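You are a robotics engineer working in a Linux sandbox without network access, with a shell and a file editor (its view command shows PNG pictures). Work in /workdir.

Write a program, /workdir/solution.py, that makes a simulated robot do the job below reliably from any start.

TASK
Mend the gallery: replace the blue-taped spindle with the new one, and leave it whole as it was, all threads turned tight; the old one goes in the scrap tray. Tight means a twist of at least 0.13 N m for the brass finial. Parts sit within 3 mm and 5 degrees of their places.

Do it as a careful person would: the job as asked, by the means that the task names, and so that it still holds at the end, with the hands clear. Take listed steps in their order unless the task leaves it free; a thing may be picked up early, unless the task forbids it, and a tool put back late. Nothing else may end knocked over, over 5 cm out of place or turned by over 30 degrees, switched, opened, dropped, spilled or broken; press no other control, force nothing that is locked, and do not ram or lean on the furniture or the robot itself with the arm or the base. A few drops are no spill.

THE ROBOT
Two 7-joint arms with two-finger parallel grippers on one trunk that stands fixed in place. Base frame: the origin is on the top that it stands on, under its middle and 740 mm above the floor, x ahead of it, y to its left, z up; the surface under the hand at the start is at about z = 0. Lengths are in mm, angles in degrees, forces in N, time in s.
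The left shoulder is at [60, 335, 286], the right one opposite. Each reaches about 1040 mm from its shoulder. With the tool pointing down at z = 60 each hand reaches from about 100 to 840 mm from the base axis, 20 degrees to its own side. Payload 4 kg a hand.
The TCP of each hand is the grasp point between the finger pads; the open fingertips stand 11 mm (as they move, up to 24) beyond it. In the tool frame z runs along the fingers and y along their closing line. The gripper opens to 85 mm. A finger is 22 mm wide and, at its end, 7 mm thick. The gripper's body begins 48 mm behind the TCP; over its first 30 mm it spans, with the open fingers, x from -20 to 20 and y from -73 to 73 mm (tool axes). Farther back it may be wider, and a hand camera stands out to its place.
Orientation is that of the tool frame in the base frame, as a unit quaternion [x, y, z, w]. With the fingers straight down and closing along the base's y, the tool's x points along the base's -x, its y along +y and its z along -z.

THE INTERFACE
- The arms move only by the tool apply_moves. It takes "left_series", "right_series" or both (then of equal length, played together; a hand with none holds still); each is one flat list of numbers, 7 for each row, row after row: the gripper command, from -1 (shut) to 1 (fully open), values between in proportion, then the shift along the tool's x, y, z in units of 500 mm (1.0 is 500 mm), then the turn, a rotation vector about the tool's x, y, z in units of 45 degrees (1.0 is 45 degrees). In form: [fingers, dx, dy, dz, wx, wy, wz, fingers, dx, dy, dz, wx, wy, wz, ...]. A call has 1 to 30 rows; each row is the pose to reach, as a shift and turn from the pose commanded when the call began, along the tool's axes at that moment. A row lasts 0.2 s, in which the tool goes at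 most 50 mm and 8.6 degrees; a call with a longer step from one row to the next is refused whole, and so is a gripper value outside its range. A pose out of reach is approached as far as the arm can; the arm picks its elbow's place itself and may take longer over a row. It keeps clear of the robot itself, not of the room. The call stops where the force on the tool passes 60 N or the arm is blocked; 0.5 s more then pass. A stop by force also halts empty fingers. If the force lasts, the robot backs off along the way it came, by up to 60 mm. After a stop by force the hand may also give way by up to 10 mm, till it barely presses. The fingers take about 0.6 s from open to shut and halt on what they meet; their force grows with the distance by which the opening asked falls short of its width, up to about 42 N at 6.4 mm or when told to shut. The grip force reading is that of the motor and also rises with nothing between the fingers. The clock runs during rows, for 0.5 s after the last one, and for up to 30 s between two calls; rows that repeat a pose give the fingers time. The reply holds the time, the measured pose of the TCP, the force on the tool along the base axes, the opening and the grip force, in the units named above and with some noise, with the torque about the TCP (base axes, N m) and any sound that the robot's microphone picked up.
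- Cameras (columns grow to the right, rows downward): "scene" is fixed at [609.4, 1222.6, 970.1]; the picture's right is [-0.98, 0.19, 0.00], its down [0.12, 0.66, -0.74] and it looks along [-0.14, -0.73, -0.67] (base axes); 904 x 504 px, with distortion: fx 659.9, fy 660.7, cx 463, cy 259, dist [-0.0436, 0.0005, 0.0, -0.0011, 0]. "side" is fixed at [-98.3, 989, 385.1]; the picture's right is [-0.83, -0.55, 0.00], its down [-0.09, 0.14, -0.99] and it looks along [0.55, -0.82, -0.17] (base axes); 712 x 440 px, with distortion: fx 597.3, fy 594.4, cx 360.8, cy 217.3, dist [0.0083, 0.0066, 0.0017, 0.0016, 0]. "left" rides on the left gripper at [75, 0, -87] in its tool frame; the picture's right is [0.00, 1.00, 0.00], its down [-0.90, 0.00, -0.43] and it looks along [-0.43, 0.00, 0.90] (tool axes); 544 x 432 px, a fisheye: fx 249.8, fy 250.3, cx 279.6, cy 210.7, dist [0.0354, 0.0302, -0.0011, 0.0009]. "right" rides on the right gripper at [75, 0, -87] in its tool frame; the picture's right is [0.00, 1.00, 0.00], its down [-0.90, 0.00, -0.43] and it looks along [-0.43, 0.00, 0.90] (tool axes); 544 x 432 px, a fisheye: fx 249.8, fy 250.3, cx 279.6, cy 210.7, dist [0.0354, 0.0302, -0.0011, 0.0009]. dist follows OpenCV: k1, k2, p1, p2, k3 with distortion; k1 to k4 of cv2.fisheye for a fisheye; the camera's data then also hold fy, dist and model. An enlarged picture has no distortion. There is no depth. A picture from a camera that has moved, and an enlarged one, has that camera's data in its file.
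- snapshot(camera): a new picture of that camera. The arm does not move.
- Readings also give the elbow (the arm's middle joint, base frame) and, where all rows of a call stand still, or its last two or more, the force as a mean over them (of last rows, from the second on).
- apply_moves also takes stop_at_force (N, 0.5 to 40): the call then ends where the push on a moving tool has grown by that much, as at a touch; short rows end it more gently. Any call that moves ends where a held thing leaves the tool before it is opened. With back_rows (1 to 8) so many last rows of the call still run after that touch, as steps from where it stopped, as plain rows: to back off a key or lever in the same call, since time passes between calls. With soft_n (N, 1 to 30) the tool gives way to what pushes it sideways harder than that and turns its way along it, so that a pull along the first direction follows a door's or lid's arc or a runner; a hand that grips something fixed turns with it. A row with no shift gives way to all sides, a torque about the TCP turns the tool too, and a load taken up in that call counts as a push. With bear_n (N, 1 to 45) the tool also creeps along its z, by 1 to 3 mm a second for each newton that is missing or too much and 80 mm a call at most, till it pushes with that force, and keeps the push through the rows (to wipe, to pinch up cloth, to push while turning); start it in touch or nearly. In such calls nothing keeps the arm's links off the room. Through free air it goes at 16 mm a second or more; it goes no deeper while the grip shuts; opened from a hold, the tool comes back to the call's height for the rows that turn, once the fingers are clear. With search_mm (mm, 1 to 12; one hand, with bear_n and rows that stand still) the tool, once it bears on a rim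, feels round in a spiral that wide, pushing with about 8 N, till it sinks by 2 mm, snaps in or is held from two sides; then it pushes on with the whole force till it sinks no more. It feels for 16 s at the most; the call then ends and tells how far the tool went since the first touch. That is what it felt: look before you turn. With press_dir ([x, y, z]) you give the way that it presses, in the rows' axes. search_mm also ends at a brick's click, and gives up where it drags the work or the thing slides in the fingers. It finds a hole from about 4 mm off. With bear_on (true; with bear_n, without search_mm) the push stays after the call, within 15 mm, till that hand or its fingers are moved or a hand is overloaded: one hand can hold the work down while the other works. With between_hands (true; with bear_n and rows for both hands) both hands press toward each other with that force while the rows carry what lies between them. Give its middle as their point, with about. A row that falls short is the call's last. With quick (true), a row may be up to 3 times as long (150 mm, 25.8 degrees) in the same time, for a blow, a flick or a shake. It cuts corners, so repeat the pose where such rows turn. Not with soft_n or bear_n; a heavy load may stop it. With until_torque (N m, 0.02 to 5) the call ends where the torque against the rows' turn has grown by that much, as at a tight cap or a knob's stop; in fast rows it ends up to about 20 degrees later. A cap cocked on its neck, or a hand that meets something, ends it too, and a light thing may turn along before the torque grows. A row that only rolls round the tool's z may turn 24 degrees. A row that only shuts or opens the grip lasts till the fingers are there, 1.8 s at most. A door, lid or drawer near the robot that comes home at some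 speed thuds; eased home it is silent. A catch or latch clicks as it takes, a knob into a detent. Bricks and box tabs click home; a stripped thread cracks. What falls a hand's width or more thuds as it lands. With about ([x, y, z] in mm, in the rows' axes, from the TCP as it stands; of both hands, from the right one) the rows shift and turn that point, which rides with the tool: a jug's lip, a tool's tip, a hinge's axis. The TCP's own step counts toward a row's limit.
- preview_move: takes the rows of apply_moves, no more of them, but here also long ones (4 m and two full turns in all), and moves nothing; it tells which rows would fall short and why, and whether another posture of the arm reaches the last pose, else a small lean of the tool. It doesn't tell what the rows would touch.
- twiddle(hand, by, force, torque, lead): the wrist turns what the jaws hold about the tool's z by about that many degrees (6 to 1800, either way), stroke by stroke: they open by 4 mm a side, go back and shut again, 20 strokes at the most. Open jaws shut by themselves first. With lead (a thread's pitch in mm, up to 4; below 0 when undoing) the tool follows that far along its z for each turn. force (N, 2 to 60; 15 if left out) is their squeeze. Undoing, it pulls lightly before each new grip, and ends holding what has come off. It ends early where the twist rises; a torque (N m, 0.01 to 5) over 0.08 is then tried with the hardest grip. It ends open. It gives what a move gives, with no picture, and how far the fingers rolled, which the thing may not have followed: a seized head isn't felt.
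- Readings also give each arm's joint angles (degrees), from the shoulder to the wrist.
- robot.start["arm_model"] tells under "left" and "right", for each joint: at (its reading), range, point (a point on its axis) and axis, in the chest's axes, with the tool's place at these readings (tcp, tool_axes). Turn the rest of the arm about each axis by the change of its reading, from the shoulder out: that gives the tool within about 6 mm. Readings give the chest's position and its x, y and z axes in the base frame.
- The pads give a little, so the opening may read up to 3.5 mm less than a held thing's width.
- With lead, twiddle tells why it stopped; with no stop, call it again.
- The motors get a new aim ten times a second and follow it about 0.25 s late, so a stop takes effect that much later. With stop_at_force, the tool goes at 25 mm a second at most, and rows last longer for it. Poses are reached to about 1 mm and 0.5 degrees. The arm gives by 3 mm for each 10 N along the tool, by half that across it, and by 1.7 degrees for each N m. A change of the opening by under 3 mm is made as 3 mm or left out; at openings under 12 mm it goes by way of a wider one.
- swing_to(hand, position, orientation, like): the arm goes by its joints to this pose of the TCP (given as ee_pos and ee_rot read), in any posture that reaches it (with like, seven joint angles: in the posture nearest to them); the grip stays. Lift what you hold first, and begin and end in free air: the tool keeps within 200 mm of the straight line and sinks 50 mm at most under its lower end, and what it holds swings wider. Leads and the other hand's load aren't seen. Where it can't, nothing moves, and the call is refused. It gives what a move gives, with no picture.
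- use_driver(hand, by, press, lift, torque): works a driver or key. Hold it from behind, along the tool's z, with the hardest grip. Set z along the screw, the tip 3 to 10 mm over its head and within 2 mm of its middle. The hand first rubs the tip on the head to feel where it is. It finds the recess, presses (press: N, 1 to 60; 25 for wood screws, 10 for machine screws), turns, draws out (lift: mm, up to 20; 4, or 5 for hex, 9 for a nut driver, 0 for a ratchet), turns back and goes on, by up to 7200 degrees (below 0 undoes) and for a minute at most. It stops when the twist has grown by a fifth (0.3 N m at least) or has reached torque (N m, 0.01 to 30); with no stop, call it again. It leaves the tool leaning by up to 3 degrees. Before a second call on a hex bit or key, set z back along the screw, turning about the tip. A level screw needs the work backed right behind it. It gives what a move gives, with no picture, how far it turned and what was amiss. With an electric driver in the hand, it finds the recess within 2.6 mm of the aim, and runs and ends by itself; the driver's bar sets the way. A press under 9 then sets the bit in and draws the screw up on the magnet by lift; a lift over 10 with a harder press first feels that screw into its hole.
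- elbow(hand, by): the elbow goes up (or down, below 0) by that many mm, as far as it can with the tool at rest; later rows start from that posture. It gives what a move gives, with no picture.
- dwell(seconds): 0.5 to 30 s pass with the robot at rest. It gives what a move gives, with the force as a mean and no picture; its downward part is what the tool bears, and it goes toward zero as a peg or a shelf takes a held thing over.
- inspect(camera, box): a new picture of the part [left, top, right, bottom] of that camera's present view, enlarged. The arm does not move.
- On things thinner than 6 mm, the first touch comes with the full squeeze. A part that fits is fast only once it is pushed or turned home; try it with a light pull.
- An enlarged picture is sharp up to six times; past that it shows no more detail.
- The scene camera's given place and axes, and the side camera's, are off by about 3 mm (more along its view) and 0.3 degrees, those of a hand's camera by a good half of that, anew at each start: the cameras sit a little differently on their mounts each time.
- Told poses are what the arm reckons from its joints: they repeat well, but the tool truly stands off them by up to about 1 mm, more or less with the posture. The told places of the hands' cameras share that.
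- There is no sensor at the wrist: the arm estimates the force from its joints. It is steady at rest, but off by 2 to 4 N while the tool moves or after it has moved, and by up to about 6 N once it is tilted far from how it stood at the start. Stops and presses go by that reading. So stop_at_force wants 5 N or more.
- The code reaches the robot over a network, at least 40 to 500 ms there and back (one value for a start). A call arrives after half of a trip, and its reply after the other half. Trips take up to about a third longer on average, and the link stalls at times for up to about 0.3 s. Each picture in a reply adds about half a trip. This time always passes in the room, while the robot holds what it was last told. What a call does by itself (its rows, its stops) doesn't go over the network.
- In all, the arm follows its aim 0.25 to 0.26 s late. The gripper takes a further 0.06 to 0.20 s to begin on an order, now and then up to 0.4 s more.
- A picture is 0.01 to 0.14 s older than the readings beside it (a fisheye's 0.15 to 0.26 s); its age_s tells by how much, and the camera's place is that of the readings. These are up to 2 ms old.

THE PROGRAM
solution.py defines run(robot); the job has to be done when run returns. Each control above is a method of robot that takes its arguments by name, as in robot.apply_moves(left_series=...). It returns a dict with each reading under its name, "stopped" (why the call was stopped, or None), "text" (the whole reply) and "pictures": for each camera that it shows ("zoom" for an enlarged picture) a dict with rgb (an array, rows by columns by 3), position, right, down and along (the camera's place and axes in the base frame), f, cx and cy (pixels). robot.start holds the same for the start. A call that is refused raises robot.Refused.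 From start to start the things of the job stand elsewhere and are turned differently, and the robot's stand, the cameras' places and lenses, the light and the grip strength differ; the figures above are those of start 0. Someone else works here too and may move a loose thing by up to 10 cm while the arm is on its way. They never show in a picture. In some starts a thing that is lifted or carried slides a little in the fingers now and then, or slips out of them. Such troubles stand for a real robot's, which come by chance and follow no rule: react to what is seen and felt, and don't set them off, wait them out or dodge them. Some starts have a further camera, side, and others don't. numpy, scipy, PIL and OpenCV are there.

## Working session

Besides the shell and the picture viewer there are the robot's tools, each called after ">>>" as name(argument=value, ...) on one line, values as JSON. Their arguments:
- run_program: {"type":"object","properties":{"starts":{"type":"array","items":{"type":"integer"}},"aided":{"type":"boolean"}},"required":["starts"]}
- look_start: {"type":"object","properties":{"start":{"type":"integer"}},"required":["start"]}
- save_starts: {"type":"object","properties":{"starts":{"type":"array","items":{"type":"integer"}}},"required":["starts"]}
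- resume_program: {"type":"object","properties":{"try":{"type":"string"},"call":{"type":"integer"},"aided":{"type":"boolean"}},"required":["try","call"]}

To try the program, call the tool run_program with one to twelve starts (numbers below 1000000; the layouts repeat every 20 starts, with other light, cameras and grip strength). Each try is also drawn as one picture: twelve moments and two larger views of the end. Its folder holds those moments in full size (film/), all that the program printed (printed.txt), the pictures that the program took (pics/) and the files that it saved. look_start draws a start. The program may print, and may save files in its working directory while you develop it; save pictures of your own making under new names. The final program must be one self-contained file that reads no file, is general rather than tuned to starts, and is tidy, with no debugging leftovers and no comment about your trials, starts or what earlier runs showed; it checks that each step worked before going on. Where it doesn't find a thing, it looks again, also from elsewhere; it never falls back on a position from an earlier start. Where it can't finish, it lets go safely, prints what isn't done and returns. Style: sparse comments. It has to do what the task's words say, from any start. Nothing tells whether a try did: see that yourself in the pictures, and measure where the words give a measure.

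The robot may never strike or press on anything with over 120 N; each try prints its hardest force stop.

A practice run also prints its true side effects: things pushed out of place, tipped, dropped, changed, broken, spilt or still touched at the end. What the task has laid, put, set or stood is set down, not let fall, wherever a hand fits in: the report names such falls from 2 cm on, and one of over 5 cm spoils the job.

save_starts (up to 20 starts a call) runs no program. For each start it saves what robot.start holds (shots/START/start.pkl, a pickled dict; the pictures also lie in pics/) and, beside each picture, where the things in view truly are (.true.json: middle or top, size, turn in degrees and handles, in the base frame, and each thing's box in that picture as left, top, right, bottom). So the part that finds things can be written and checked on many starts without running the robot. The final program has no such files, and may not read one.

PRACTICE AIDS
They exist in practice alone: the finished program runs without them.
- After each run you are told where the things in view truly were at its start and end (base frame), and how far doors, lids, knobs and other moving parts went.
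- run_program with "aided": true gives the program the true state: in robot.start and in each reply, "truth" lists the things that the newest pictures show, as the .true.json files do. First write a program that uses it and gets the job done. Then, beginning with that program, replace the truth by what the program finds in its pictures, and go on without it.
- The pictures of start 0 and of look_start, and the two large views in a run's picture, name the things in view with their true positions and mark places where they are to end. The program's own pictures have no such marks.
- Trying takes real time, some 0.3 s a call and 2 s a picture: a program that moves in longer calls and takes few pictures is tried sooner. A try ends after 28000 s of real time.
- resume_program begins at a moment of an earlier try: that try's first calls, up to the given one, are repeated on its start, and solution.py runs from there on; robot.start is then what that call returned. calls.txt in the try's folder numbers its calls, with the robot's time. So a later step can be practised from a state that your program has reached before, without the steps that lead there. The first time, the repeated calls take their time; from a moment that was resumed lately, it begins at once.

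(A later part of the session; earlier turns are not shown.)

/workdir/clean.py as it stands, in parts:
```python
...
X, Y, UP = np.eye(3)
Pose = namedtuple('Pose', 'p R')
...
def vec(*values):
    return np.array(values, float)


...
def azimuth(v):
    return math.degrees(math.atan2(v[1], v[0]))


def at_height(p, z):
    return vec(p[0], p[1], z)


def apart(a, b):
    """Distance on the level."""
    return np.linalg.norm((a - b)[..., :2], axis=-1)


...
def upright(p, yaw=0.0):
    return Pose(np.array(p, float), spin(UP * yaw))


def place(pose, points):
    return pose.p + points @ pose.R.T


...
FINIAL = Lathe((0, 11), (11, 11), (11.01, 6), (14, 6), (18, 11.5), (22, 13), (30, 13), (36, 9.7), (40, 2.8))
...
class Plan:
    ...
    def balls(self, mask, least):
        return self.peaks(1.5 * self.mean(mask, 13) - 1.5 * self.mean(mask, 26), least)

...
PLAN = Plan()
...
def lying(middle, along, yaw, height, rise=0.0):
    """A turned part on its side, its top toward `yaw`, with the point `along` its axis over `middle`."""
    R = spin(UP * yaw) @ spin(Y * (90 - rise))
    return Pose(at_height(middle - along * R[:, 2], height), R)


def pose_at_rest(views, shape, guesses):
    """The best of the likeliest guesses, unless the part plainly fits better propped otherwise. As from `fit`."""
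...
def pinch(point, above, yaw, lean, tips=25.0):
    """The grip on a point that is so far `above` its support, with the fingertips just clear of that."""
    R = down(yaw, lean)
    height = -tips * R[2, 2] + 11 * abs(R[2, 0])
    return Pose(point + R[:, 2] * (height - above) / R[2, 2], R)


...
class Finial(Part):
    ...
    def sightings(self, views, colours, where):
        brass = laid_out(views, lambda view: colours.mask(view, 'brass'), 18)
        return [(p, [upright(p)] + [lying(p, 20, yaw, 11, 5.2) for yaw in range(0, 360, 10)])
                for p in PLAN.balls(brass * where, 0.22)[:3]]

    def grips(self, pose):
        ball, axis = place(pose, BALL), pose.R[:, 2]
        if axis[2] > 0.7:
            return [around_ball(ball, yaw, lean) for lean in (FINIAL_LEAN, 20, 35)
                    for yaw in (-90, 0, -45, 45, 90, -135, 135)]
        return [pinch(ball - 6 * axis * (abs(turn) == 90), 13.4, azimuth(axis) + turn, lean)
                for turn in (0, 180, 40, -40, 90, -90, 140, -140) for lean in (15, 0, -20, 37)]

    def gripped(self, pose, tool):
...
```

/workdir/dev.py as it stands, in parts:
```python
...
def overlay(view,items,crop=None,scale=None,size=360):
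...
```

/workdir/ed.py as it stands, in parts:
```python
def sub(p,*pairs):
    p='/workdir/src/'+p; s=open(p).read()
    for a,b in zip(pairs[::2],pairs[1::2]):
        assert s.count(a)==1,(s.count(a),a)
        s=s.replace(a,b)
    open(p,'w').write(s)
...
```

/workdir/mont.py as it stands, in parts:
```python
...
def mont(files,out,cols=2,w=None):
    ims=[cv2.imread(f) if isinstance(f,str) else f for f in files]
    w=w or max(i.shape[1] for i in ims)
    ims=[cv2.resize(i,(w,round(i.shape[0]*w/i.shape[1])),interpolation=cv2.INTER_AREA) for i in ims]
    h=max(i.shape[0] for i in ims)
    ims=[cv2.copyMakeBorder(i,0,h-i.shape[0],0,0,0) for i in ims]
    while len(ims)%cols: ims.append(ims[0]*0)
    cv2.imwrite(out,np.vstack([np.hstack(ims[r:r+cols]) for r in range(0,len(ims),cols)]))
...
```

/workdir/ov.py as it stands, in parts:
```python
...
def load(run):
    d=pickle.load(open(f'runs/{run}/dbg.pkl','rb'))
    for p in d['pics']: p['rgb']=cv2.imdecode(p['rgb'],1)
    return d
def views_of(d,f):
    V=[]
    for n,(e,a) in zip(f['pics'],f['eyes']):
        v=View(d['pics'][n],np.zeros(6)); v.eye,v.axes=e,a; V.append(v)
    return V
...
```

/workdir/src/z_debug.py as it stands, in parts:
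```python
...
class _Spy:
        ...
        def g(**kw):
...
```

```bash
cd /workdir; mkdir -p v5b; cp src/*.py clean.py v5b/; python3 - <<'E'
from ed import *
sub('c_vision.py',
'''        return [(p, [upright(p)] + [lying(p, 20, yaw, 11, 5.2) for yaw in range(0, 360, 10)])
                for p in PLAN.balls(brass * where, 0.22)[:3]]
''','''        rests = [(yaw, 11, 5.2) for yaw in range(0, 360, 10)]
        rests += [(yaw, *rest) for yaw in range(0, 360, 20) for rest in ((9, 35), (24, -25), (33, -50), (38, -70))]
        return [(p, [upright(p)] + [lying(p, 20, *rest) for rest in rests])
                for p in PLAN.balls(brass * where, 0.22)[:3]]
''',
'''        return [pinch(ball - 6 * axis * (abs(turn) == 90), 13.4, azimuth(axis) + turn, lean)
                for turn in (0, 180, 40, -40, 90, -90, 140, -140) for lean in (15, 0, -20, 37)]
''','''        if axis[2] < -0.5:
            return [pinch(place(pose, 6 * UP), 7, azimuth(axis) + turn, lean)
                    for turn in (0, 180, 45, -45, 135, -135, 90, -90) for lean in (0, 15, 30)]
        square = [pinch(ball - 6 * axis * (abs(turn) == 90), 13.4, azimuth(axis) + turn, lean)
                  for turn in (0, 180, 40, -40, 90, -90, 140, -140) for lean in (15, 0, -20, 37)]
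        return square + [pinch(ball - 6 * axis, 11, yaw, lean) for yaw in range(-180, 180, 15) for lean in (8, 18, 30)]
''')
E
cat > t12.py <<'E'
from ov import *
import time
for r,rng in (('045_start26015',(343,746)),('045_start20018',(252,290))):
    d=load(r); seen=[]; ims=[]
    for f in d['fits']:
        c=d['pics'][f['pics'][0]]['call']
        if f['who'].endswith('pose_at_rest') and rng[0]<c<rng[1] and tuple(f['pics']) not in seen:
            seen.append(tuple(f['pics'])); V=views_of(d,f)
            F=[g for g in d['fits'] if g['pics']==f['pics']]
            spot=at_height(place(Pose(*f['guess']),20*UP),0)
            if r.endswith('15') and apart(spot,vec(467,200,0))>25: continue
            rests = [(yaw, 11, 5.2) for yaw in range(0, 360, 10)]+[(yaw, *rest) for yaw in range(0, 360, 20) for rest in ((9, 35), (24, -25), (33, -50), (38, -70))]
            t=time.time(); p,s=pose_at_rest(V,FINIAL,[upright(spot)]+[lying(spot,20,*k) for k in rests])
            print(r,c,'old %.2f'%max(g['share'] for g in F),'new %.2f'%s,place(p,20*UP).round(1),p.R[:,2].round(2),'%.1fs'%(time.time()-t))
            if len(ims)<2: ims+=[overlay(v,[(FINIAL,p)],size=300) for v in V]
    if r.endswith('15'): mont(ims,'pics/m.png',2,300)
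E
python3 t12.py
```

```text
045_start26015 355 old 0.54 new 0.98 [465.7 200.9  20.9] [-0.47 -0.02 -0.88] 4.5s
045_start26015 367 old 0.52 new 0.99 [465.5 200.8  20.7] [-0.47 -0.02 -0.88] 4.3s
045_start26015 375 old 0.49 new 0.99 [465.3 200.9  20.3] [-0.47 -0.02 -0.88] 4.8s
045_start26015 393 old 0.47 new 0.98 [465.6 201.   20.5] [-0.47 -0.02 -0.88] 3.9s
045_start26015 409 old 0.49 new 0.99 [465.1 201.3  20. ] [-0.47 -0.02 -0.88] 4.3s
045_start26015 425 old 0.52 new 0.97 [465.6 201.   21. ] [-0.47 -0.02 -0.88] 4.1s
045_start26015 437 old 0.50 new 0.99 [465.5 200.8  20.8] [-0.47 -0.02 -0.88] 4.3s
045_start26015 445 old 0.53 new 0.98 [465.4 200.7  21.1] [-0.47 -0.02 -0.88] 4.6s
045_start26015 463 old 0.55 new 0.99 [465.6 201.   20.5] [-0.47 -0.02 -0.88] 3.9s
045_start26015 475 old 0.47 new 0.99 [465.4 201.   19.5] [-0.47 -0.02 -0.88] 4.0s
045_start26015 493 old 0.61 new 0.99 [465.5 200.7  20.4] [-0.47 -0.02 -0.88] 4.6s
045_start26015 514 old 0.44 new 0.99 [466.4 201.   19.9] [-0.47 -0.02 -0.88] 4.5s
045_start26015 528 old 0.52 new 0.99 [466.2 200.9  21.1] [-0.47 -0.02 -0.88] 4.3s
045_start26015 536 old 0.45 new 0.98 [466.  200.6  20. ] [-0.47 -0.02 -0.88] 4.7s
045_start26015 554 old 0.46 new 0.99 [466.5 201.   20.8] [-0.47 -0.02 -0.88] 4.6s
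045_start26015 566 old 0.46 new 0.99 [466.2 200.8  20.2] [-0.47 -0.02 -0.88] 4.8s
045_start26015 584 old 0.47 new 0.99 [466.5 201.   20.4] [-0.47 -0.02 -0.88] 5.3s
045_start26015 596 old 0.55 new 0.99 [466.3 200.8  20.5] [-0.47 -0.02 -0.88] 5.1s
045_start26015 606 old 0.48 new 0.99 [466.  200.5  19.9] [-0.48 -0.02 -0.88] 5.2s
045_start26015 622 old 0.49 new 0.99 [466.4 200.8  20. ] [-0.47 -0.02 -0.88] 5.9s
045_start26015 634 old 0.51 new 0.99 [466.3 201.   20.3] [-0.47 -0.02 -0.88] 5.8s
045_start26015 650 old 0.46 new 0.99 [466.3 200.7  20.1] [-0.47 -0.02 -0.88] 5.0s
045_start26015 666 old 0.43 new 0.99 [466.3 200.7  21.1] [-0.47 -0.02 -0.88] 5.4s
045_start26015 674 old 0.48 new 1.00 [466.4 200.8  20.2] [-0.47 -0.02 -0.88] 5.2s
045_start26015 692 old 0.58 new 0.98 [466.5 200.9  20.4] [-0.47 -0.02 -0.88] 4.6s
045_start26015 717 old 0.45 new 0.98 [466.7 201.   20. ] [-0.47 -0.02 -0.88] 4.8s
045_start26015 729 old 0.59 new 0.99 [466.5 201.   19.9] [-0.47 -0.02 -0.88] 4.3s
045_start20018 260 old 1.00 new 0.98 [289.8 230.2  12.8] [0.86 0.5  0.09] 4.1s
045_start20018 277 old 0.99 new 0.97 [289.8 230.5  12.8] [0.86 0.5  0.09] 4.2s
```

```bash
cd /workdir && ls && wc -l src/*.py && cat mk.sh && cat src/e_job.py
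```

```text
body.py
cam0.py
clean.py
dev.py
ed.py
inj.py
lg.sh
lib0.py
lib1.py
mk.sh
mont.py
ov.py
pics
q.sh
refit.pkl
refit.py
res.py
runs
shots
solution.py
src
start0
t1.py
t10.py
t11.pkl
t11.py
t12.py
t2.py
t3.py
t4.py
t5.py
t6.py
t7.py
t8.py
t9.py
tq.py
truth.py
v0.py
v1.py
v2
v2.py
v3.py
v3a
v3b
v4.py
v4a
v4b
v5.py
v5a
v5b
v6.py
v7.py
z_debug_plain.py
   81 src/a_geom.py
  116 src/b_shapes.py
  424 src/c_vision.py
  173 src/d_arm.py
  748 src/e_job.py
   93 src/z_debug.py
 1635 total
cd /workdir; cat src/[a-e]_*.py > clean.py; cat clean.py src/z_debug.py > solution.py; python3 -c "import ast;ast.parse(open('solution.py').read())"; wc -l clean.py


# ---------------------------------------------------------------- the job

SEARCH = [0 * X, 0 * X] + [r * vec(math.cos(a), math.sin(a), 0) for r, count in ((1.2, 6), (2.4, 8))
                           for a in np.arange(count) * 2 * np.pi / count]
HANDOVER = vec(340, 100, 280)


class Job:
    def __init__(self, robot):
        self.robot, self.arm, self.other = robot, Arm(robot, 'left'), Arm(robot, 'right')
        self.mount = np.zeros(6)
        self.lens = View(robot.start['pictures']['left'], self.mount)
        self.camera = compose(inverse(self.arm.pose), self.lens.told)
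        self.finials = [Finial('far finial', POST_X), Finial('near finial', -POST_X)]
        self.rail, self.old, self.new = Rail('rail'), Spindle('old spindle', True), Spindle('new spindle', False)
        self.colours = self.gallery = self.slot = self.setback = None
        self.blocked = []

    # ---- looking

    def look(self):
        return View(self.robot.snapshot(camera='left')['pictures']['left'], self.mount)

    def zoom(self, point, radius):
        self.lens.told = compose(self.arm.pose, self.camera)
        middle = self.lens.remount(self.mount).project(point)
        half = np.clip(radius / self.lens.pixel_size(point), 45, 200)
        middle = np.clip(middle, half, np.array(self.lens.rgb.shape[1::-1]) - half)
        reply = self.robot.inspect(camera='left', box=[int(v) for v in (*(middle - half), *(middle + half))])
        return View(reply['pictures']['zoom'], self.mount)

    def stand(self, p, yaw):
        self.arm.travel(Pose(p, down(yaw)), None if self.arm.load else 85)

    def look_from(self, p, yaw):
        self.stand(p, yaw)
        return self.look()

    def outward(self, point):
        return azimuth(point - self.arm.shoulder)

    def free_roll(self, point):
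        """How far the hand may roll either way from facing outward; less where the shoulder is in the way."""
        return np.interp(apart(point, self.arm.shoulder), (140, 260), (55, 135))

    def from_both_sides(self, point, z, radius=None):
        """Two opposite views from above a point, enlarged if a radius is given."""
        views, outward = [], self.outward(point)
        above = point + max(128 - apart(point, self.arm.shoulder), 0) * spin(UP * outward)[:, 0]
        first = math.copysign(min(self.free_roll(point), 80), self.arm.yaw_of(self.arm.aim) - outward)
        for roll in (first, -first):
            self.stand(at_height(above, z), outward + roll)
            views.append(self.zoom(point, radius) if radius else self.look())
        return views

    def on_gallery(self, x, y=0.0, z=0.0):
        return compose(self.gallery, upright((x, y, z)))

    @property
    def yaw(self):
        return azimuth(self.gallery.R[:, 0])

    def beside_gallery(self, points):
        x, y, _ = np.moveaxis(place(inverse(self.gallery), points), -1, 0)
        return np.hypot(np.maximum(np.abs(x) - 150, 0), np.maximum(np.abs(y) - 32, 0))

    def find_gallery(self):
        for x, y, z, yaw in ((380, 350, 350, 90), (400, 280, 380, 0), (380, 420, 400, 90), (380, 220, 400, 90)):
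            view = self.look_from(vec(x, y, z), yaw)
            self.colours = Colours(view)
            gallery = gallery_in(view, self.colours)
            if gallery:
                return gallery
        raise Trouble('the gallery was not found')

    def find_taped_slot(self):
        for side in (-1, 1):
            view = self.look_from(self.on_gallery(20, 110 * side, 240).p, self.yaw + 90 * side)
            tape = self.colours.mask(view, 'tape')
            blue = [view.find(tape, place(self.gallery, grid([x], [0], range(50, 104, 2)))).sum() for x in SLOTS]
            if max(blue) > 2 and max(blue) > 3 * sorted(blue)[-2]:
                return SLOTS[int(np.argmax(blue))]
        raise Trouble('no blue tape was seen')

    def calibrate(self, wide):
        """Find the camera's true mount, and the finials, from the wide views and close ones all round."""
        ends = [self.on_gallery(x, z=RAIL_TOP).p for x in (-POST_X, POST_X)]
        sights = [(view, k) for view in wide for k in (0, 1)]
        for roll in (135, 45, -45, -135):
            self.stand(ends[1] + 80 * UP, self.outward(ends[1]) + roll)
            sights.append((self.zoom(ends[1] + BALL, 24), 1))

        def misfit(values):
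            spots = [vec(*values[6:8], RAIL_TOP), vec(*values[8:], RAIL_TOP)]
            parts = [values[:3] / 3, values[3:6] / 0.4, [(apart(*spots) - 2 * POST_X) / 0.3]]
            for view, k, pixel in marks:
                off = view.remount(values[:6]).project(spots[k] + BALL) - pixel
                parts.append(np.arcsinh(off * view.pixel_size(spots[k]) / 0.25))
            return np.concatenate(parts)

        for reach in (8, 2):
            marks = []
            for view, k in sights:
                pose, share = fit([view.remount(self.mount)], FINIAL, upright(ends[k]), LEVEL, reach)
                if share > 0.45:
                    marks.append((view, k, view.project(pose.p + BALL)))
            if len(marks) < 6:
                raise Trouble('the finials could not be measured')
            values = least_squares(misfit, [*self.mount, *ends[0][:2], *ends[1][:2]]).x
            self.mount, ends = values[:6], [vec(*values[6:8], RAIL_TOP), vec(*values[8:], RAIL_TOP)]
        self.gallery = frame_between(*ends)

    def survey(self):
        self.gallery = self.find_gallery()
        self.slot = self.find_taped_slot()
        wide = [self.look_from(self.on_gallery(20, y, 290).p, self.yaw + yaw)
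                for y, yaw in ((-70, -90), (0, 0), (70, 90))]
        self.calibrate(wide)
        bench = place(self.gallery, grid(range(-80, 81, 10), range(-200, -79, 10)))
        self.colours.bench = np.median(wide[0].sample(wide[0].project(bench)), 0)
        self.rail.spot = self.choose_spot(self.rail, [view.remount(self.mount) for view in wide], (0, -160))

    def spare_in(self, views):
        spots = [spot for spot in standing_spindles(views, self.colours, BLOCK_FOOT) if self.beside_gallery(spot) > 10]
        fits = [fit(views, SPINDLE, upright(at_height(spot, BLOCK_FOOT)), LEVEL, 8) for spot in spots[:4]]
        pose, share = max(fits, key=lambda found: found[1], default=(None, 0))
        return pose if share > 0.45 else None

    def find_spare(self):
        for x, y, yaw in ((170, -20, 90), (140, -60, 0), (170, 40, -90), (60, -140, 90), (260, -20, 90)):
            spare = self.spare_in([self.look_from(self.on_gallery(x, y, 320).p, self.yaw + yaw)])
            if spare:
                return spare
        return self.standing_at_slot(self.new)

    def find_tray(self):
        for x, y, yaw in ((215, -30, 90), (260, 60, 0), (280, -100, 90), (120, 0, 90)):
            tray = tray_in(self.look_from(self.on_gallery(x, y, 330).p, self.yaw + yaw), self.colours)
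            if tray:
                return tray
        raise Trouble('the scrap tray was not found')

    def search_bench(self, part):
        """Look for a part where it was left, then all round the gallery. Returns its pose and the views, or None."""
        where = (self.beside_gallery(PLAN.points) > 8) & (apart(PLAN.points, self.arm.shoulder) < 640)
        for twin in self.finials:
            if part in self.finials and twin is not part and twin.left_at is not None:
                where &= apart(PLAN.points, twin.left_at) > 18
        for station in (part.left_at, *place(self.gallery, vec((0, -110, 0), (0, 60, 0), (200, -40, 0), (0, -300, 0)))):
            self.arm.straighten()
            views = self.from_both_sides(station, 260)
            sightings = part.sightings(views, self.colours, where & (apart(PLAN.points, station) < 270))
            for spot, guesses in sorted(sightings, key=lambda sighting: apart(sighting[0], part.left_at)):
                with suppress(Trouble):
                    z = 215 if apart(spot, self.gallery.p) < 190 else BENCH_CLEAR
                    close = self.from_both_sides(at_height(spot, 14), z, part.size)
                    pose, share = pose_at_rest(close, part.shape, guesses)
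                    if share > part.least_fit and part.is_itself(close, self.colours, pose):
                        part.left_at = spot
                        return pose, views + [self.look()]
        return None

    def footprint(self, part):
        return np.outer(np.arange(-part.span, part.span + 1, 10), self.gallery.R[:, 0])

    def choose_spot(self, part, views, wish):
        """Bare bench for a part, on the robot's side of the gallery and with room for the hand."""
        spots = place(self.gallery, grid(range(-100, 111, 5), range(-230, -89, 5)))
        feet = spots[:, None] + self.footprint(part)
        clearance = clearance_in(views, self.colours)
        least = PLAN.at(clearance, feet).min(1)
        good = (least > 20) & (PLAN.at(clearance, spots) > 30)
        good &= [self.arm.has_room(Pose(spot + 23 * UP, down(0))) for spot in spots]
        spare = self.spare_in(views)
        if spare:
            good &= (apart(feet, spare.p).min(1) > 62) & (apart(spots, spare.p) > 88)
        for other in (self.rail, *self.finials):
            if other is not part and other.spot is not None:
                good &= apart(feet[:, :, None], other.spot + self.footprint(other)).min((1, 2)) > 54
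        cost = apart(spots, self.on_gallery(*wish).p) + 10 * np.maximum(30 - least, 0)
        return spots[good][np.argmin(cost[good])] if good.any() else None

    def reserve_spot(self, part, wish):
        views = []
        for x, y in ((-20, -90), (-60, -240), (60, -165), (-90, -120)):
            views.append(self.look_from(self.on_gallery(x, y, 260).p, self.yaw))
            part.spot = self.choose_spot(part, views, wish)
            if part.spot is not None:
                return
        raise Trouble(f'there is no free place on the bench for the {part.name}')

    # ---- handling

    def reach_in(self, part, tool, way=-UP, gap=None):
        """Line up with a grip and move in along `way`, feeling for anything in it."""
        self.arm.go(Pose(tool.p + way * (way @ (self.arm.aim.p - tool.p)), tool.R), gap=gap or part.gap)
        if self.arm.feel(tool.p - self.arm.aim.p, 10):
            self.blocked.append(tool)
            raise Trouble(f'something is in the way to the {part.name}')
        self.arm.settle(tool, slack=0.7)

    def view_held(self, part, pose):
        point, radius = part.sight
        return self.zoom(place(pose, point), radius)

    def take(self, part, pose, look=True):
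        """Shut the fingers on a part and, while it still rests, see just where it is in them."""
        self.arm.grip(0)
        if not any(-4 < self.arm.width - width < 2 for width in part.widths):
            raise Trouble(f'the {part.name} is not between the fingers')
        if look:
            view = self.view_held(part, pose)
            pose = measure(part.name, [view], part.held_shape, [pose], (2, 2, 0, 0, 0, 0.5), 3, 0.4)
        self.arm.load, self.arm.hold = part, compose(inverse(self.arm.pose), pose)

    def draw_out(self, by):
        start, name = self.arm.aim, self.arm.load.name
        if self.arm.feel(by * UP, 15):
            self.arm.go(start, step=2)
            self.arm.let_go()
            raise Trouble(f'the {name} does not come free')

    def collides(self, points, spare):
        x, y, z = np.abs(place(inverse(self.gallery), points)).T
        hits = (x < 150) & (y < np.where(z < BASE_TOP + 5, 32, 18)) & (z < GALLERY_CLEAR - 10)
        if spare:
            hits |= (apart(points, spare.p) < 26) & (z < BLOCK_FOOT + SPINDLE.length + 8)
        return hits.any()

    def crowds(self, points, part):
        """Whether the points would meet a parked finial other than this part."""
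        spots = [finial.spot for finial in self.finials if finial is not part and finial.spot is not None]
        return any(((apart(points, spot) < 20) & (points[:, 2] < FINIAL.length + 5)).any() for spot in spots)

    def pick_up(self, part, pose, views):
        """Take a part off the bench with the handiest grip that has room."""
        spare = self.new.left_at is None and self.spare_in(views)
        choices = []
        for rank, tool in enumerate(part.grips(pose)):
            across = np.abs((place(pose, part.shape.hull) - tool.p) @ tool.R[:, 1]).max()
            gap = 2 * across + part.gap - part.widths[0]
            hand = place(tool, hand_points(gap))
            if self.arm.has_room(tool) and not self.collides(np.vstack([hand, place(tool, WRIST)]), spare):
                hidden = np.sum(~self.colours.over_bare_bench(views, hand))
                failed = sum(apart(old.p, tool.p) < 5 and np.abs(old.R - tool.R).max() < 0.1 for old in self.blocked)
                cost = rank + 2 * max(hidden - 6, 0) + 20 * self.crowds(hand, part) + 40 * failed
                choices.append((cost, rank, tool, gap))
        for _, _, tool, gap in sorted(choices):
            if self.arm.reaches(Pose(at_height(tool.p, self.arm.aim.p[2]), tool.R), tool):
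                self.reach_in(part, tool, gap=gap)
                self.take(part, part.gripped(pose, tool))
                part.spot = None
                return
        if part is self.rail:
            self.drag_clear(place(pose, part.shape.hull))
        raise Trouble(f'the {part.name} lies out of reach')

    def drag_clear(self, corners):
        """Slide what lies too near the gallery for the hand away from it, under the shut fingertips."""
        top = at_height(corners.mean(0), corners[:, 2].max())
        y = place(inverse(self.gallery), top)[1]
        shift = (88 if y > 0 else -115) - y
        if shift * y > 0:
            R = down(self.yaw + math.copysign(90, y), 10)
            self.arm.travel(Pose(top - 24 * R[:, 2] + 25 * UP, R), 0)
            if self.arm.feel(-(top[2] + 20) * UP):
                pressed = self.arm.aim.p - 2 * UP
                self.arm.go(pressed, pressed + shift * self.gallery.R[:, 1], step=5)

    def check_load(self):
        """Whether the load has slid or tipped in the fingers; if so, its new pose in them is kept."""
        part, held, tool = self.arm.load, self.arm.load_pose, self.arm.pose
        view = self.view_held(part, held)
        guesses = [compose(tool, compose(Pose(0 * X, spin(tip * Y)), self.arm.hold)) for tip in (0, -4, 4, -10, 10)]
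< truncated lines 339-487 >
... < 95)
        for yaw in yaws if view_clear else ():
            tool = self.arm.tool_for(upright(foot), down(yaw, -slant))
            way = self.arm.way_to(Pose(tool.p, down(yaw, FINIAL_LEAN))) + [tool]
            if self.arm.has_room(tool) and self.arm.reaches(*way):
                self.arm.go(*way)
                return
        raise Trouble(f'the {self.arm.load.name} is held askew')

    def place_finial(self, finial):
        foot = self.on_gallery(finial.post, z=RAIL_TOP + THREAD_TURNS * PITCH).p

        def locate():
            if self.check_load() or self.arm.slant > 5:
                self.gauge_load(self.on_gallery(0.75 * finial.post, z=RAIL_TOP).p)
            return at_height(self.measure_stud(finial), foot[2])

        self.raise_over(foot + 40 * UP)
        self.seat(locate, STUD_TOP - foot[2], 1.7, lambda: self.on_thread(finial))
        finial.spot = None

    def tighten(self, finial, foot):
        """Short strokes, until the wrist feels about twice the twist that counts as tight."""
        self.arm.grip(finial.gap)
        for _ in range(7):
            self.arm.go(self.turning_grip(at_height(foot, RAIL_TOP), 25))
            if self.arm.twist(50, 0.25):
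                return True
        return False

    def screw_down(self, finial):
        foot, undone = self.measure_on_post(finial)
        for _ in range(4):
            self.turn_finial(finial, foot, THREAD_TURNS * 360 if undone > 1850 else max(undone, 20))
            felt = self.tighten(finial, foot)
            self.leave_finial(finial)
            foot, undone = self.measure_on_post(finial)
            if felt and undone < 280:
                return
        raise Trouble(f'the {finial.name} does not come tight')

    # ---- rail

    def measure_posts(self, _=None):
        """The far post, seen from straight above, sets the gallery's place; the near one its direction."""
        self.stand(self.on_gallery(8, z=225).p, self.yaw)
        near, far = [measure('post', [self.zoom(top.p + 10 * UP, 24)], POST, [top], (3, 3, 0, 0, 0, 0), 5, 0.45).p
                     for top in (self.on_gallery(x, z=POST_TOP) for x in (-POST_X, POST_X))]
        self.gallery = frame_between(far - 2 * POST_X * unit(far - near), far)

    def measure_on_posts(self, rail):
        home = self.on_gallery(0, z=POST_TOP)
        views = self.from_both_sides(home.p + 14 * UP, 260, rail.size)
        guesses = [compose(home, Pose(z * UP, spin(tip * Y)))
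                   for z, tip in ((0, 0), (8, 0), (23, 0), (13, 5), (13, -5))]
        return measure('rail', views, RAIL, guesses, (5, 5, 2, 0, 1, 2), 10, 0.55, home.R)

    def see_rail_home(self, rail):
        if place(self.measure_on_posts(rail), np.outer((-POST_X, POST_X), X))[:, 2].max() > POST_TOP + 3:
            raise Trouble('the rail stands proud')

    def lift_rail(self, rail):
        self.reserve_spot(rail, (0, -160))
        pose = self.measure_on_posts(rail)
        self.reach_in(rail, compose(upright(pose.p, azimuth(pose.R[:, 0])), Pose(vec(8, 0, 23), down(0))))
        self.take(rail, pose, look=False)
        self.draw_out(12)
        clear = self.arm.aim.p + 24 * UP
        self.arm.go(clear, clear, at_height(rail.spot + 8 * self.gallery.R[:, 0], clear[2]))

    def sockets_show(self, pose):
        view = self.zoom(place(pose, RAIL_SOCKET.points.mean(0)), 20)
        return fit([view], RAIL_SOCKET, pose, (3, 3, 0, 0, 0, 0), 5)[1] > 0.65

    def right_way_up(self):
        return self.arm.hold.R[2, 2] < -0.7 and not self.sockets_show(self.arm.load_pose)

    def take_end(self, rail, roll):
        """The other hand comes in on the level and takes the held rail by its end."""
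        end = Pose(place(self.arm.load_pose, vec(-105, 0, 7)), down(-90, 90) @ spin(UP * roll))
        self.other.swing(Pose(end.p - 90 * Y, end.R), like=[-28, 47, -16, 132, -72, 80, -roll])
        self.other.go(end.p - 90 * Y, gap=60)
        if self.other.feel(90 * Y, 10):
            raise Trouble('something is in the way to the rail')
        self.other.grip(0)
        if self.other.width < 8:
            raise Trouble('the rail is not between the fingers')
        self.other.load, self.other.hold = rail, compose(inverse(self.other.pose), self.arm.load_pose)

    def turn_over(self, rail):
        """The other hand rolls the rail's plain face up and hands it back."""
        arm, other = self.arm, self.other
        rolls = (180,) if arm.hold.R[2, 2] < -0.7 else (90, -180)
        arm.travel(Pose(HANDOVER, down(90) @ Rotation.align_vectors([X], [arm.hold.R[:, 0]])[0].as_matrix()))
        pose = upright(place(arm.load_pose, 7 * UP) - 7 * UP, 90)
        try:
            self.take_end(rail, 90 - rolls[0])
            arm.let_go()
            for by in rolls:
                other.play(other.roll_rows(other.aim, by, 0))
                if not self.sockets_show(pose):
                    break
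            self.reach_in(rail, rail.grips(pose)[0], gap=60)
            self.take(rail, pose, look=False)
        finally:
            if other.load and not arm.load:
                other.feel(-other.aim.p[2] * UP)
            other.load = None
            other.grip(60)
            with suppress(Trouble):
                other.go(other.aim.p - 90 * other.aim.R[:, 2])
            self.make_room()

    def hole_shift(self, rail):
        """How far along the held rail its far hole shows from where it should; tipping shifts it."""
        held = self.arm.load_pose
        pose = measure('rail', [self.view_held(rail, held)], RAIL_HOLE, [held], (3, 1, 0, 0, 0, 0), 5, 0.6, held.R)
        return (pose.p - held.p) @ held.R[:, 0]

    def fit_rail(self, rail):
        """A rail that lands on a stud tips in the fingers, and would jam if pushed on."""
        if not self.right_way_up():
            raise Trouble('the rail is the wrong way up')
        self.arm.travel(self.arm.tool_for(self.on_gallery(0, -90, STUD_TOP + 25)))
        self.check_load()
        self.arm.go(self.arm.tool_for(self.on_gallery(0, 0, STUD_TOP + 25)))
        holes = place(self.arm.hold, np.outer((-POST_X, POST_X), X))
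        self.arm.settle(self.arm.tool_for(self.on_gallery(0, 0, STUD_TOP + 4)), holes)
        before = self.hole_shift(rail)
        if abs(before) < 1.2 and not self.arm.feel(-10 * UP) and abs(self.hole_shift(rail) - before) < 0.9:
            self.arm.feel(-22 * UP, 8)
            if 2 < self.arm.load_pose.p[2] - POST_TOP < 6:
                self.arm.feel(-12 * UP, 10)
        if self.arm.load_pose.p[2] > POST_TOP + 6:
            self.arm.go(at_height(self.arm.aim.p, STUD_TOP + 45), step=5)
            raise Trouble('the rail does not go onto its studs')
        self.arm.let_go()
        rail.spot = None

    # ---- spindles

    def standing_at_slot(self, spindle):
        """A spindle in the socket, or on the base beside it."""
        homes = [self.on_gallery(self.slot, z=z) for z in (SPINDLE_FOOT, BASE_TOP)]
        views = self.from_both_sides(homes[0].p + 60 * UP, 215, 50)
        pose = measure(spindle.name, views, SPINDLE, homes, (6, 6, 0, 1, 1, 0), 16, 0.5)
        if not spindle.is_itself(views, self.colours, pose):
            raise Trouble(f'the {spindle.name} was not found')
        return pose

    def pull_old(self, spindle):
        pose, R = self.standing_at_slot(spindle), down(self.yaw + 90, 55)
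        self.arm.travel(Pose(pose.p + 92 * UP - 69 * R[:, 2], R), spindle.gap)
        self.reach_in(spindle, Pose(pose.p + 92 * UP - 14 * R[:, 2], R), R[:, 2])
        self.take(spindle, pose, look=False)
        self.draw_out(20)
        self.arm.go(self.arm.aim.p + 25 * UP - 60 * self.gallery.R[:, 1])

    def scrap(self, spindle):
        tray = self.find_tray()
        yaw = nearest_turn(azimuth(tray.R[:, 0]), -90, 180)
        self.hover(tray.p + 4 * UP, down(yaw, spindle.resting(self.arm.slant)[1]))
        floor = place(tray, grid(range(-72, 73, 4), (-36, -32, -28, 28, 32, 36)))
        if self.colours.over_bare_bench([self.look()], floor).mean() > 0.08:
            raise Trouble('the scrap tray has moved')
        self.set_down(4)
        self.arm.go(Pose(tray.p + 160 * UP, down(yaw)))

    def see_scrapped(self, _):
        tray = self.find_tray()
        view = self.zoom(at_height(tray.p, 15), 100)
        floor = place(tray, grid(range(-60, 61, 2), range(-44, 45, 2), [15]))
        if view.find(self.colours.mask(view, 'tape'), floor).sum() < 15:
            raise Trouble('the old spindle is not in the tray')

    def pull_spare(self, spindle):
        guess, R = self.find_spare(), down(self.yaw + 90)
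        self.arm.travel(Pose(guess.p + 150 * UP, R), spindle.gap + 10)
        pose = measure(spindle.name, [self.zoom(guess.p + 65 * UP, 36)], SPINDLE, [guess], (4, 4, 0, 1, 1, 0), 6, 0.5)
        self.reach_in(spindle, Pose(place(pose, 99 * UP), R))
        self.take(spindle, pose)
        self.draw_out(20)

    def measure_socket(self):
        mouth = self.on_gallery(self.slot, z=BASE_TOP)
        return measure('socket', [self.zoom(mouth.p, 16)], SOCKET, [mouth], (2, 2, 0, 0, 0, 0), 3, 0.5).p

    def see_socket_free(self):
        self.stand(self.on_gallery(self.slot, z=175).p, self.yaw + 90)
        self.measure_socket()

    def fit_spare(self, spindle):
        def locate():
            self.check_load()
            return self.measure_socket() - TENON * UP

        if spindle.may_rest(self.arm.slant):
            raise Trouble('the new spindle is held askew')
        above = self.on_gallery(self.slot, z=BASE_TOP + 45)
        self.arm.travel(self.arm.tool_for(above, down(self.yaw + 90, -self.arm.slant)))
        self.seat(locate, TENON, 3.5)

    def see_fitted(self, spindle):
        home = self.on_gallery(self.slot, z=SPINDLE_FOOT)
        self.stand(home.p + 150 * UP, self.yaw + 90)
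        measure(spindle.name, [self.zoom(home.p + 63 * UP, 36)], SPINDLE, [home], (1, 1, 0.5, 2, 2, 0), 3, 0.45)

    # ---- the whole

    def see_whole(self):
        view = self.look_from(self.on_gallery(20, -110, 240).p, self.yaw - 90)
        columns = place(self.gallery, grid(SLOTS, [0], range(62, 86, 2)))
        if self.colours.over_bare_bench([view], columns).reshape(len(SLOTS), -1).mean(1).max() > 0.5:
            raise Trouble('a spindle is missing')

    def make_room(self):
        self.other.swing(Pose(vec(340, -300, 400), down(135)), like=[24, -5, 16, 94, 0, 91, 127])

    def back_off(self):
        if not self.arm.load:
            self.arm.grip(max(self.arm.gap, self.arm.width + 12))
        self.arm.go(at_height(self.arm.aim.p, max(self.arm.aim.p[2], GALLERY_CLEAR + self.arm.hang(self.arm.aim.R))),
                    step=20)

    def attempt(self, step, *args):
        """Whether a step works; if not, the hand is drawn clear."""
        troubles = (Trouble, ValueError, LookupError, self.robot.Refused)
        with suppress(*troubles):
            if self.arm.load is not self.rail:
                self.arm.straighten()
        try:
            step(*args)
            return True
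        except troubles as trouble:
            self.setback = trouble
        with suppress(*troubles):
            self.back_off()
        return False

    def persist(self, step, *args):
        return any(self.attempt(step, *args) for _ in range(4))

    def bring(self, part, take_from_home, deliver):
        if not self.arm.load:
            found = part.left_at is not None and self.search_bench(part)
            if found:
                self.pick_up(part, *found)
            elif take_from_home:
                take_from_home(part)
            else:
                raise Trouble(f'the {part.name} was not found')
        deliver(part)

    def move(self, part, take_from_home, deliver, check, prepare=None, tries=8):
        """Bring a part until the check passes; after a setback it is put down and taken anew."""
        for k in range(tries):
            if k > 1 and part.left_at is None:
                part.left_at = self.gallery.p
            if prepare and not self.arm.load:
                self.attempt(prepare)
            self.attempt(self.bring, part, take_from_home, deliver)
            if self.arm.load and part.may_rest(self.arm.slant):
                self.attempt(self.park, part)
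            if not self.arm.load and self.attempt(check, part):
                return True
        return False

    def loosen(self, finial):
        """A finial that has left its stud meanwhile has to be looked for on the bench."""
        for _ in range(4):
            if self.attempt(self.unscrew, finial):
                return True
            if self.attempt(self.see_stud_bare, finial):
                finial.left_at = self.on_gallery(finial.post).p
                return True
        return False

    def scrap_old(self, tries=8):
        return self.move(self.old, self.pull_old, self.scrap, self.see_scrapped, tries=tries)

    def take_out_old(self):
        """If the old spindle has fallen where the hand cannot get at it yet, the mending goes first."""
        return self.scrap_old(3) or not self.arm.load and self.attempt(self.see_socket_free) or self.scrap_old()

    def leave_old_scrapped(self):
        return self.attempt(self.see_scrapped, self.old) or self.scrap_old()

    def steps(self):
        yield 'move the other arm aside', self.persist, self.make_room
        yield 'find the gallery', self.persist, self.survey
        for finial in self.finials:
            yield f'unscrew the {finial.name}', self.loosen, finial
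            yield f'take off the {finial.name}', self.move, finial, self.lift_finial, self.park, self.see_stud_bare
        yield 'take off the rail', self.move, self.rail, self.lift_rail, self.park, self.measure_posts
        yield 'take out the old spindle', self.take_out_old
        yield 'fit the new spindle', self.move, self.new, self.pull_spare, self.fit_spare, self.see_fitted
        yield ('put the rail back', self.move, self.rail, self.lift_rail, self.fit_rail, self.see_rail_home,
               self.measure_posts)
        for finial in self.finials:
            yield f'put on the {finial.name}', self.move, finial, None, self.place_finial, self.measure_on_post
            yield f'tighten the {finial.name}', self.persist, self.screw_down, finial
        yield 'leave the old spindle in the tray', self.leave_old_scrapped
        yield 'leave the gallery whole', self.persist, self.see_whole

    def put_down_here(self):
        self.arm.feel(-self.arm.aim.p[2] * UP)
        self.arm.let_go()

    def withdraw(self):
        if self.arm.load:
            self.attempt(self.park, self.arm.load)
        if self.arm.load:
            self.attempt(self.put_down_here)
        self.attempt(self.stand, vec(380, 350, 330), 0)


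def run(robot):
    job = Job(robot)
    steps = list(job.steps())
    while steps and steps[0][1](*steps[0][2:]):
        steps.pop(0)
    if steps:
        print(f'Stopped: {job.setback}. Not done:', ', '.join(step[0] for step in steps))
    job.withdraw()
```

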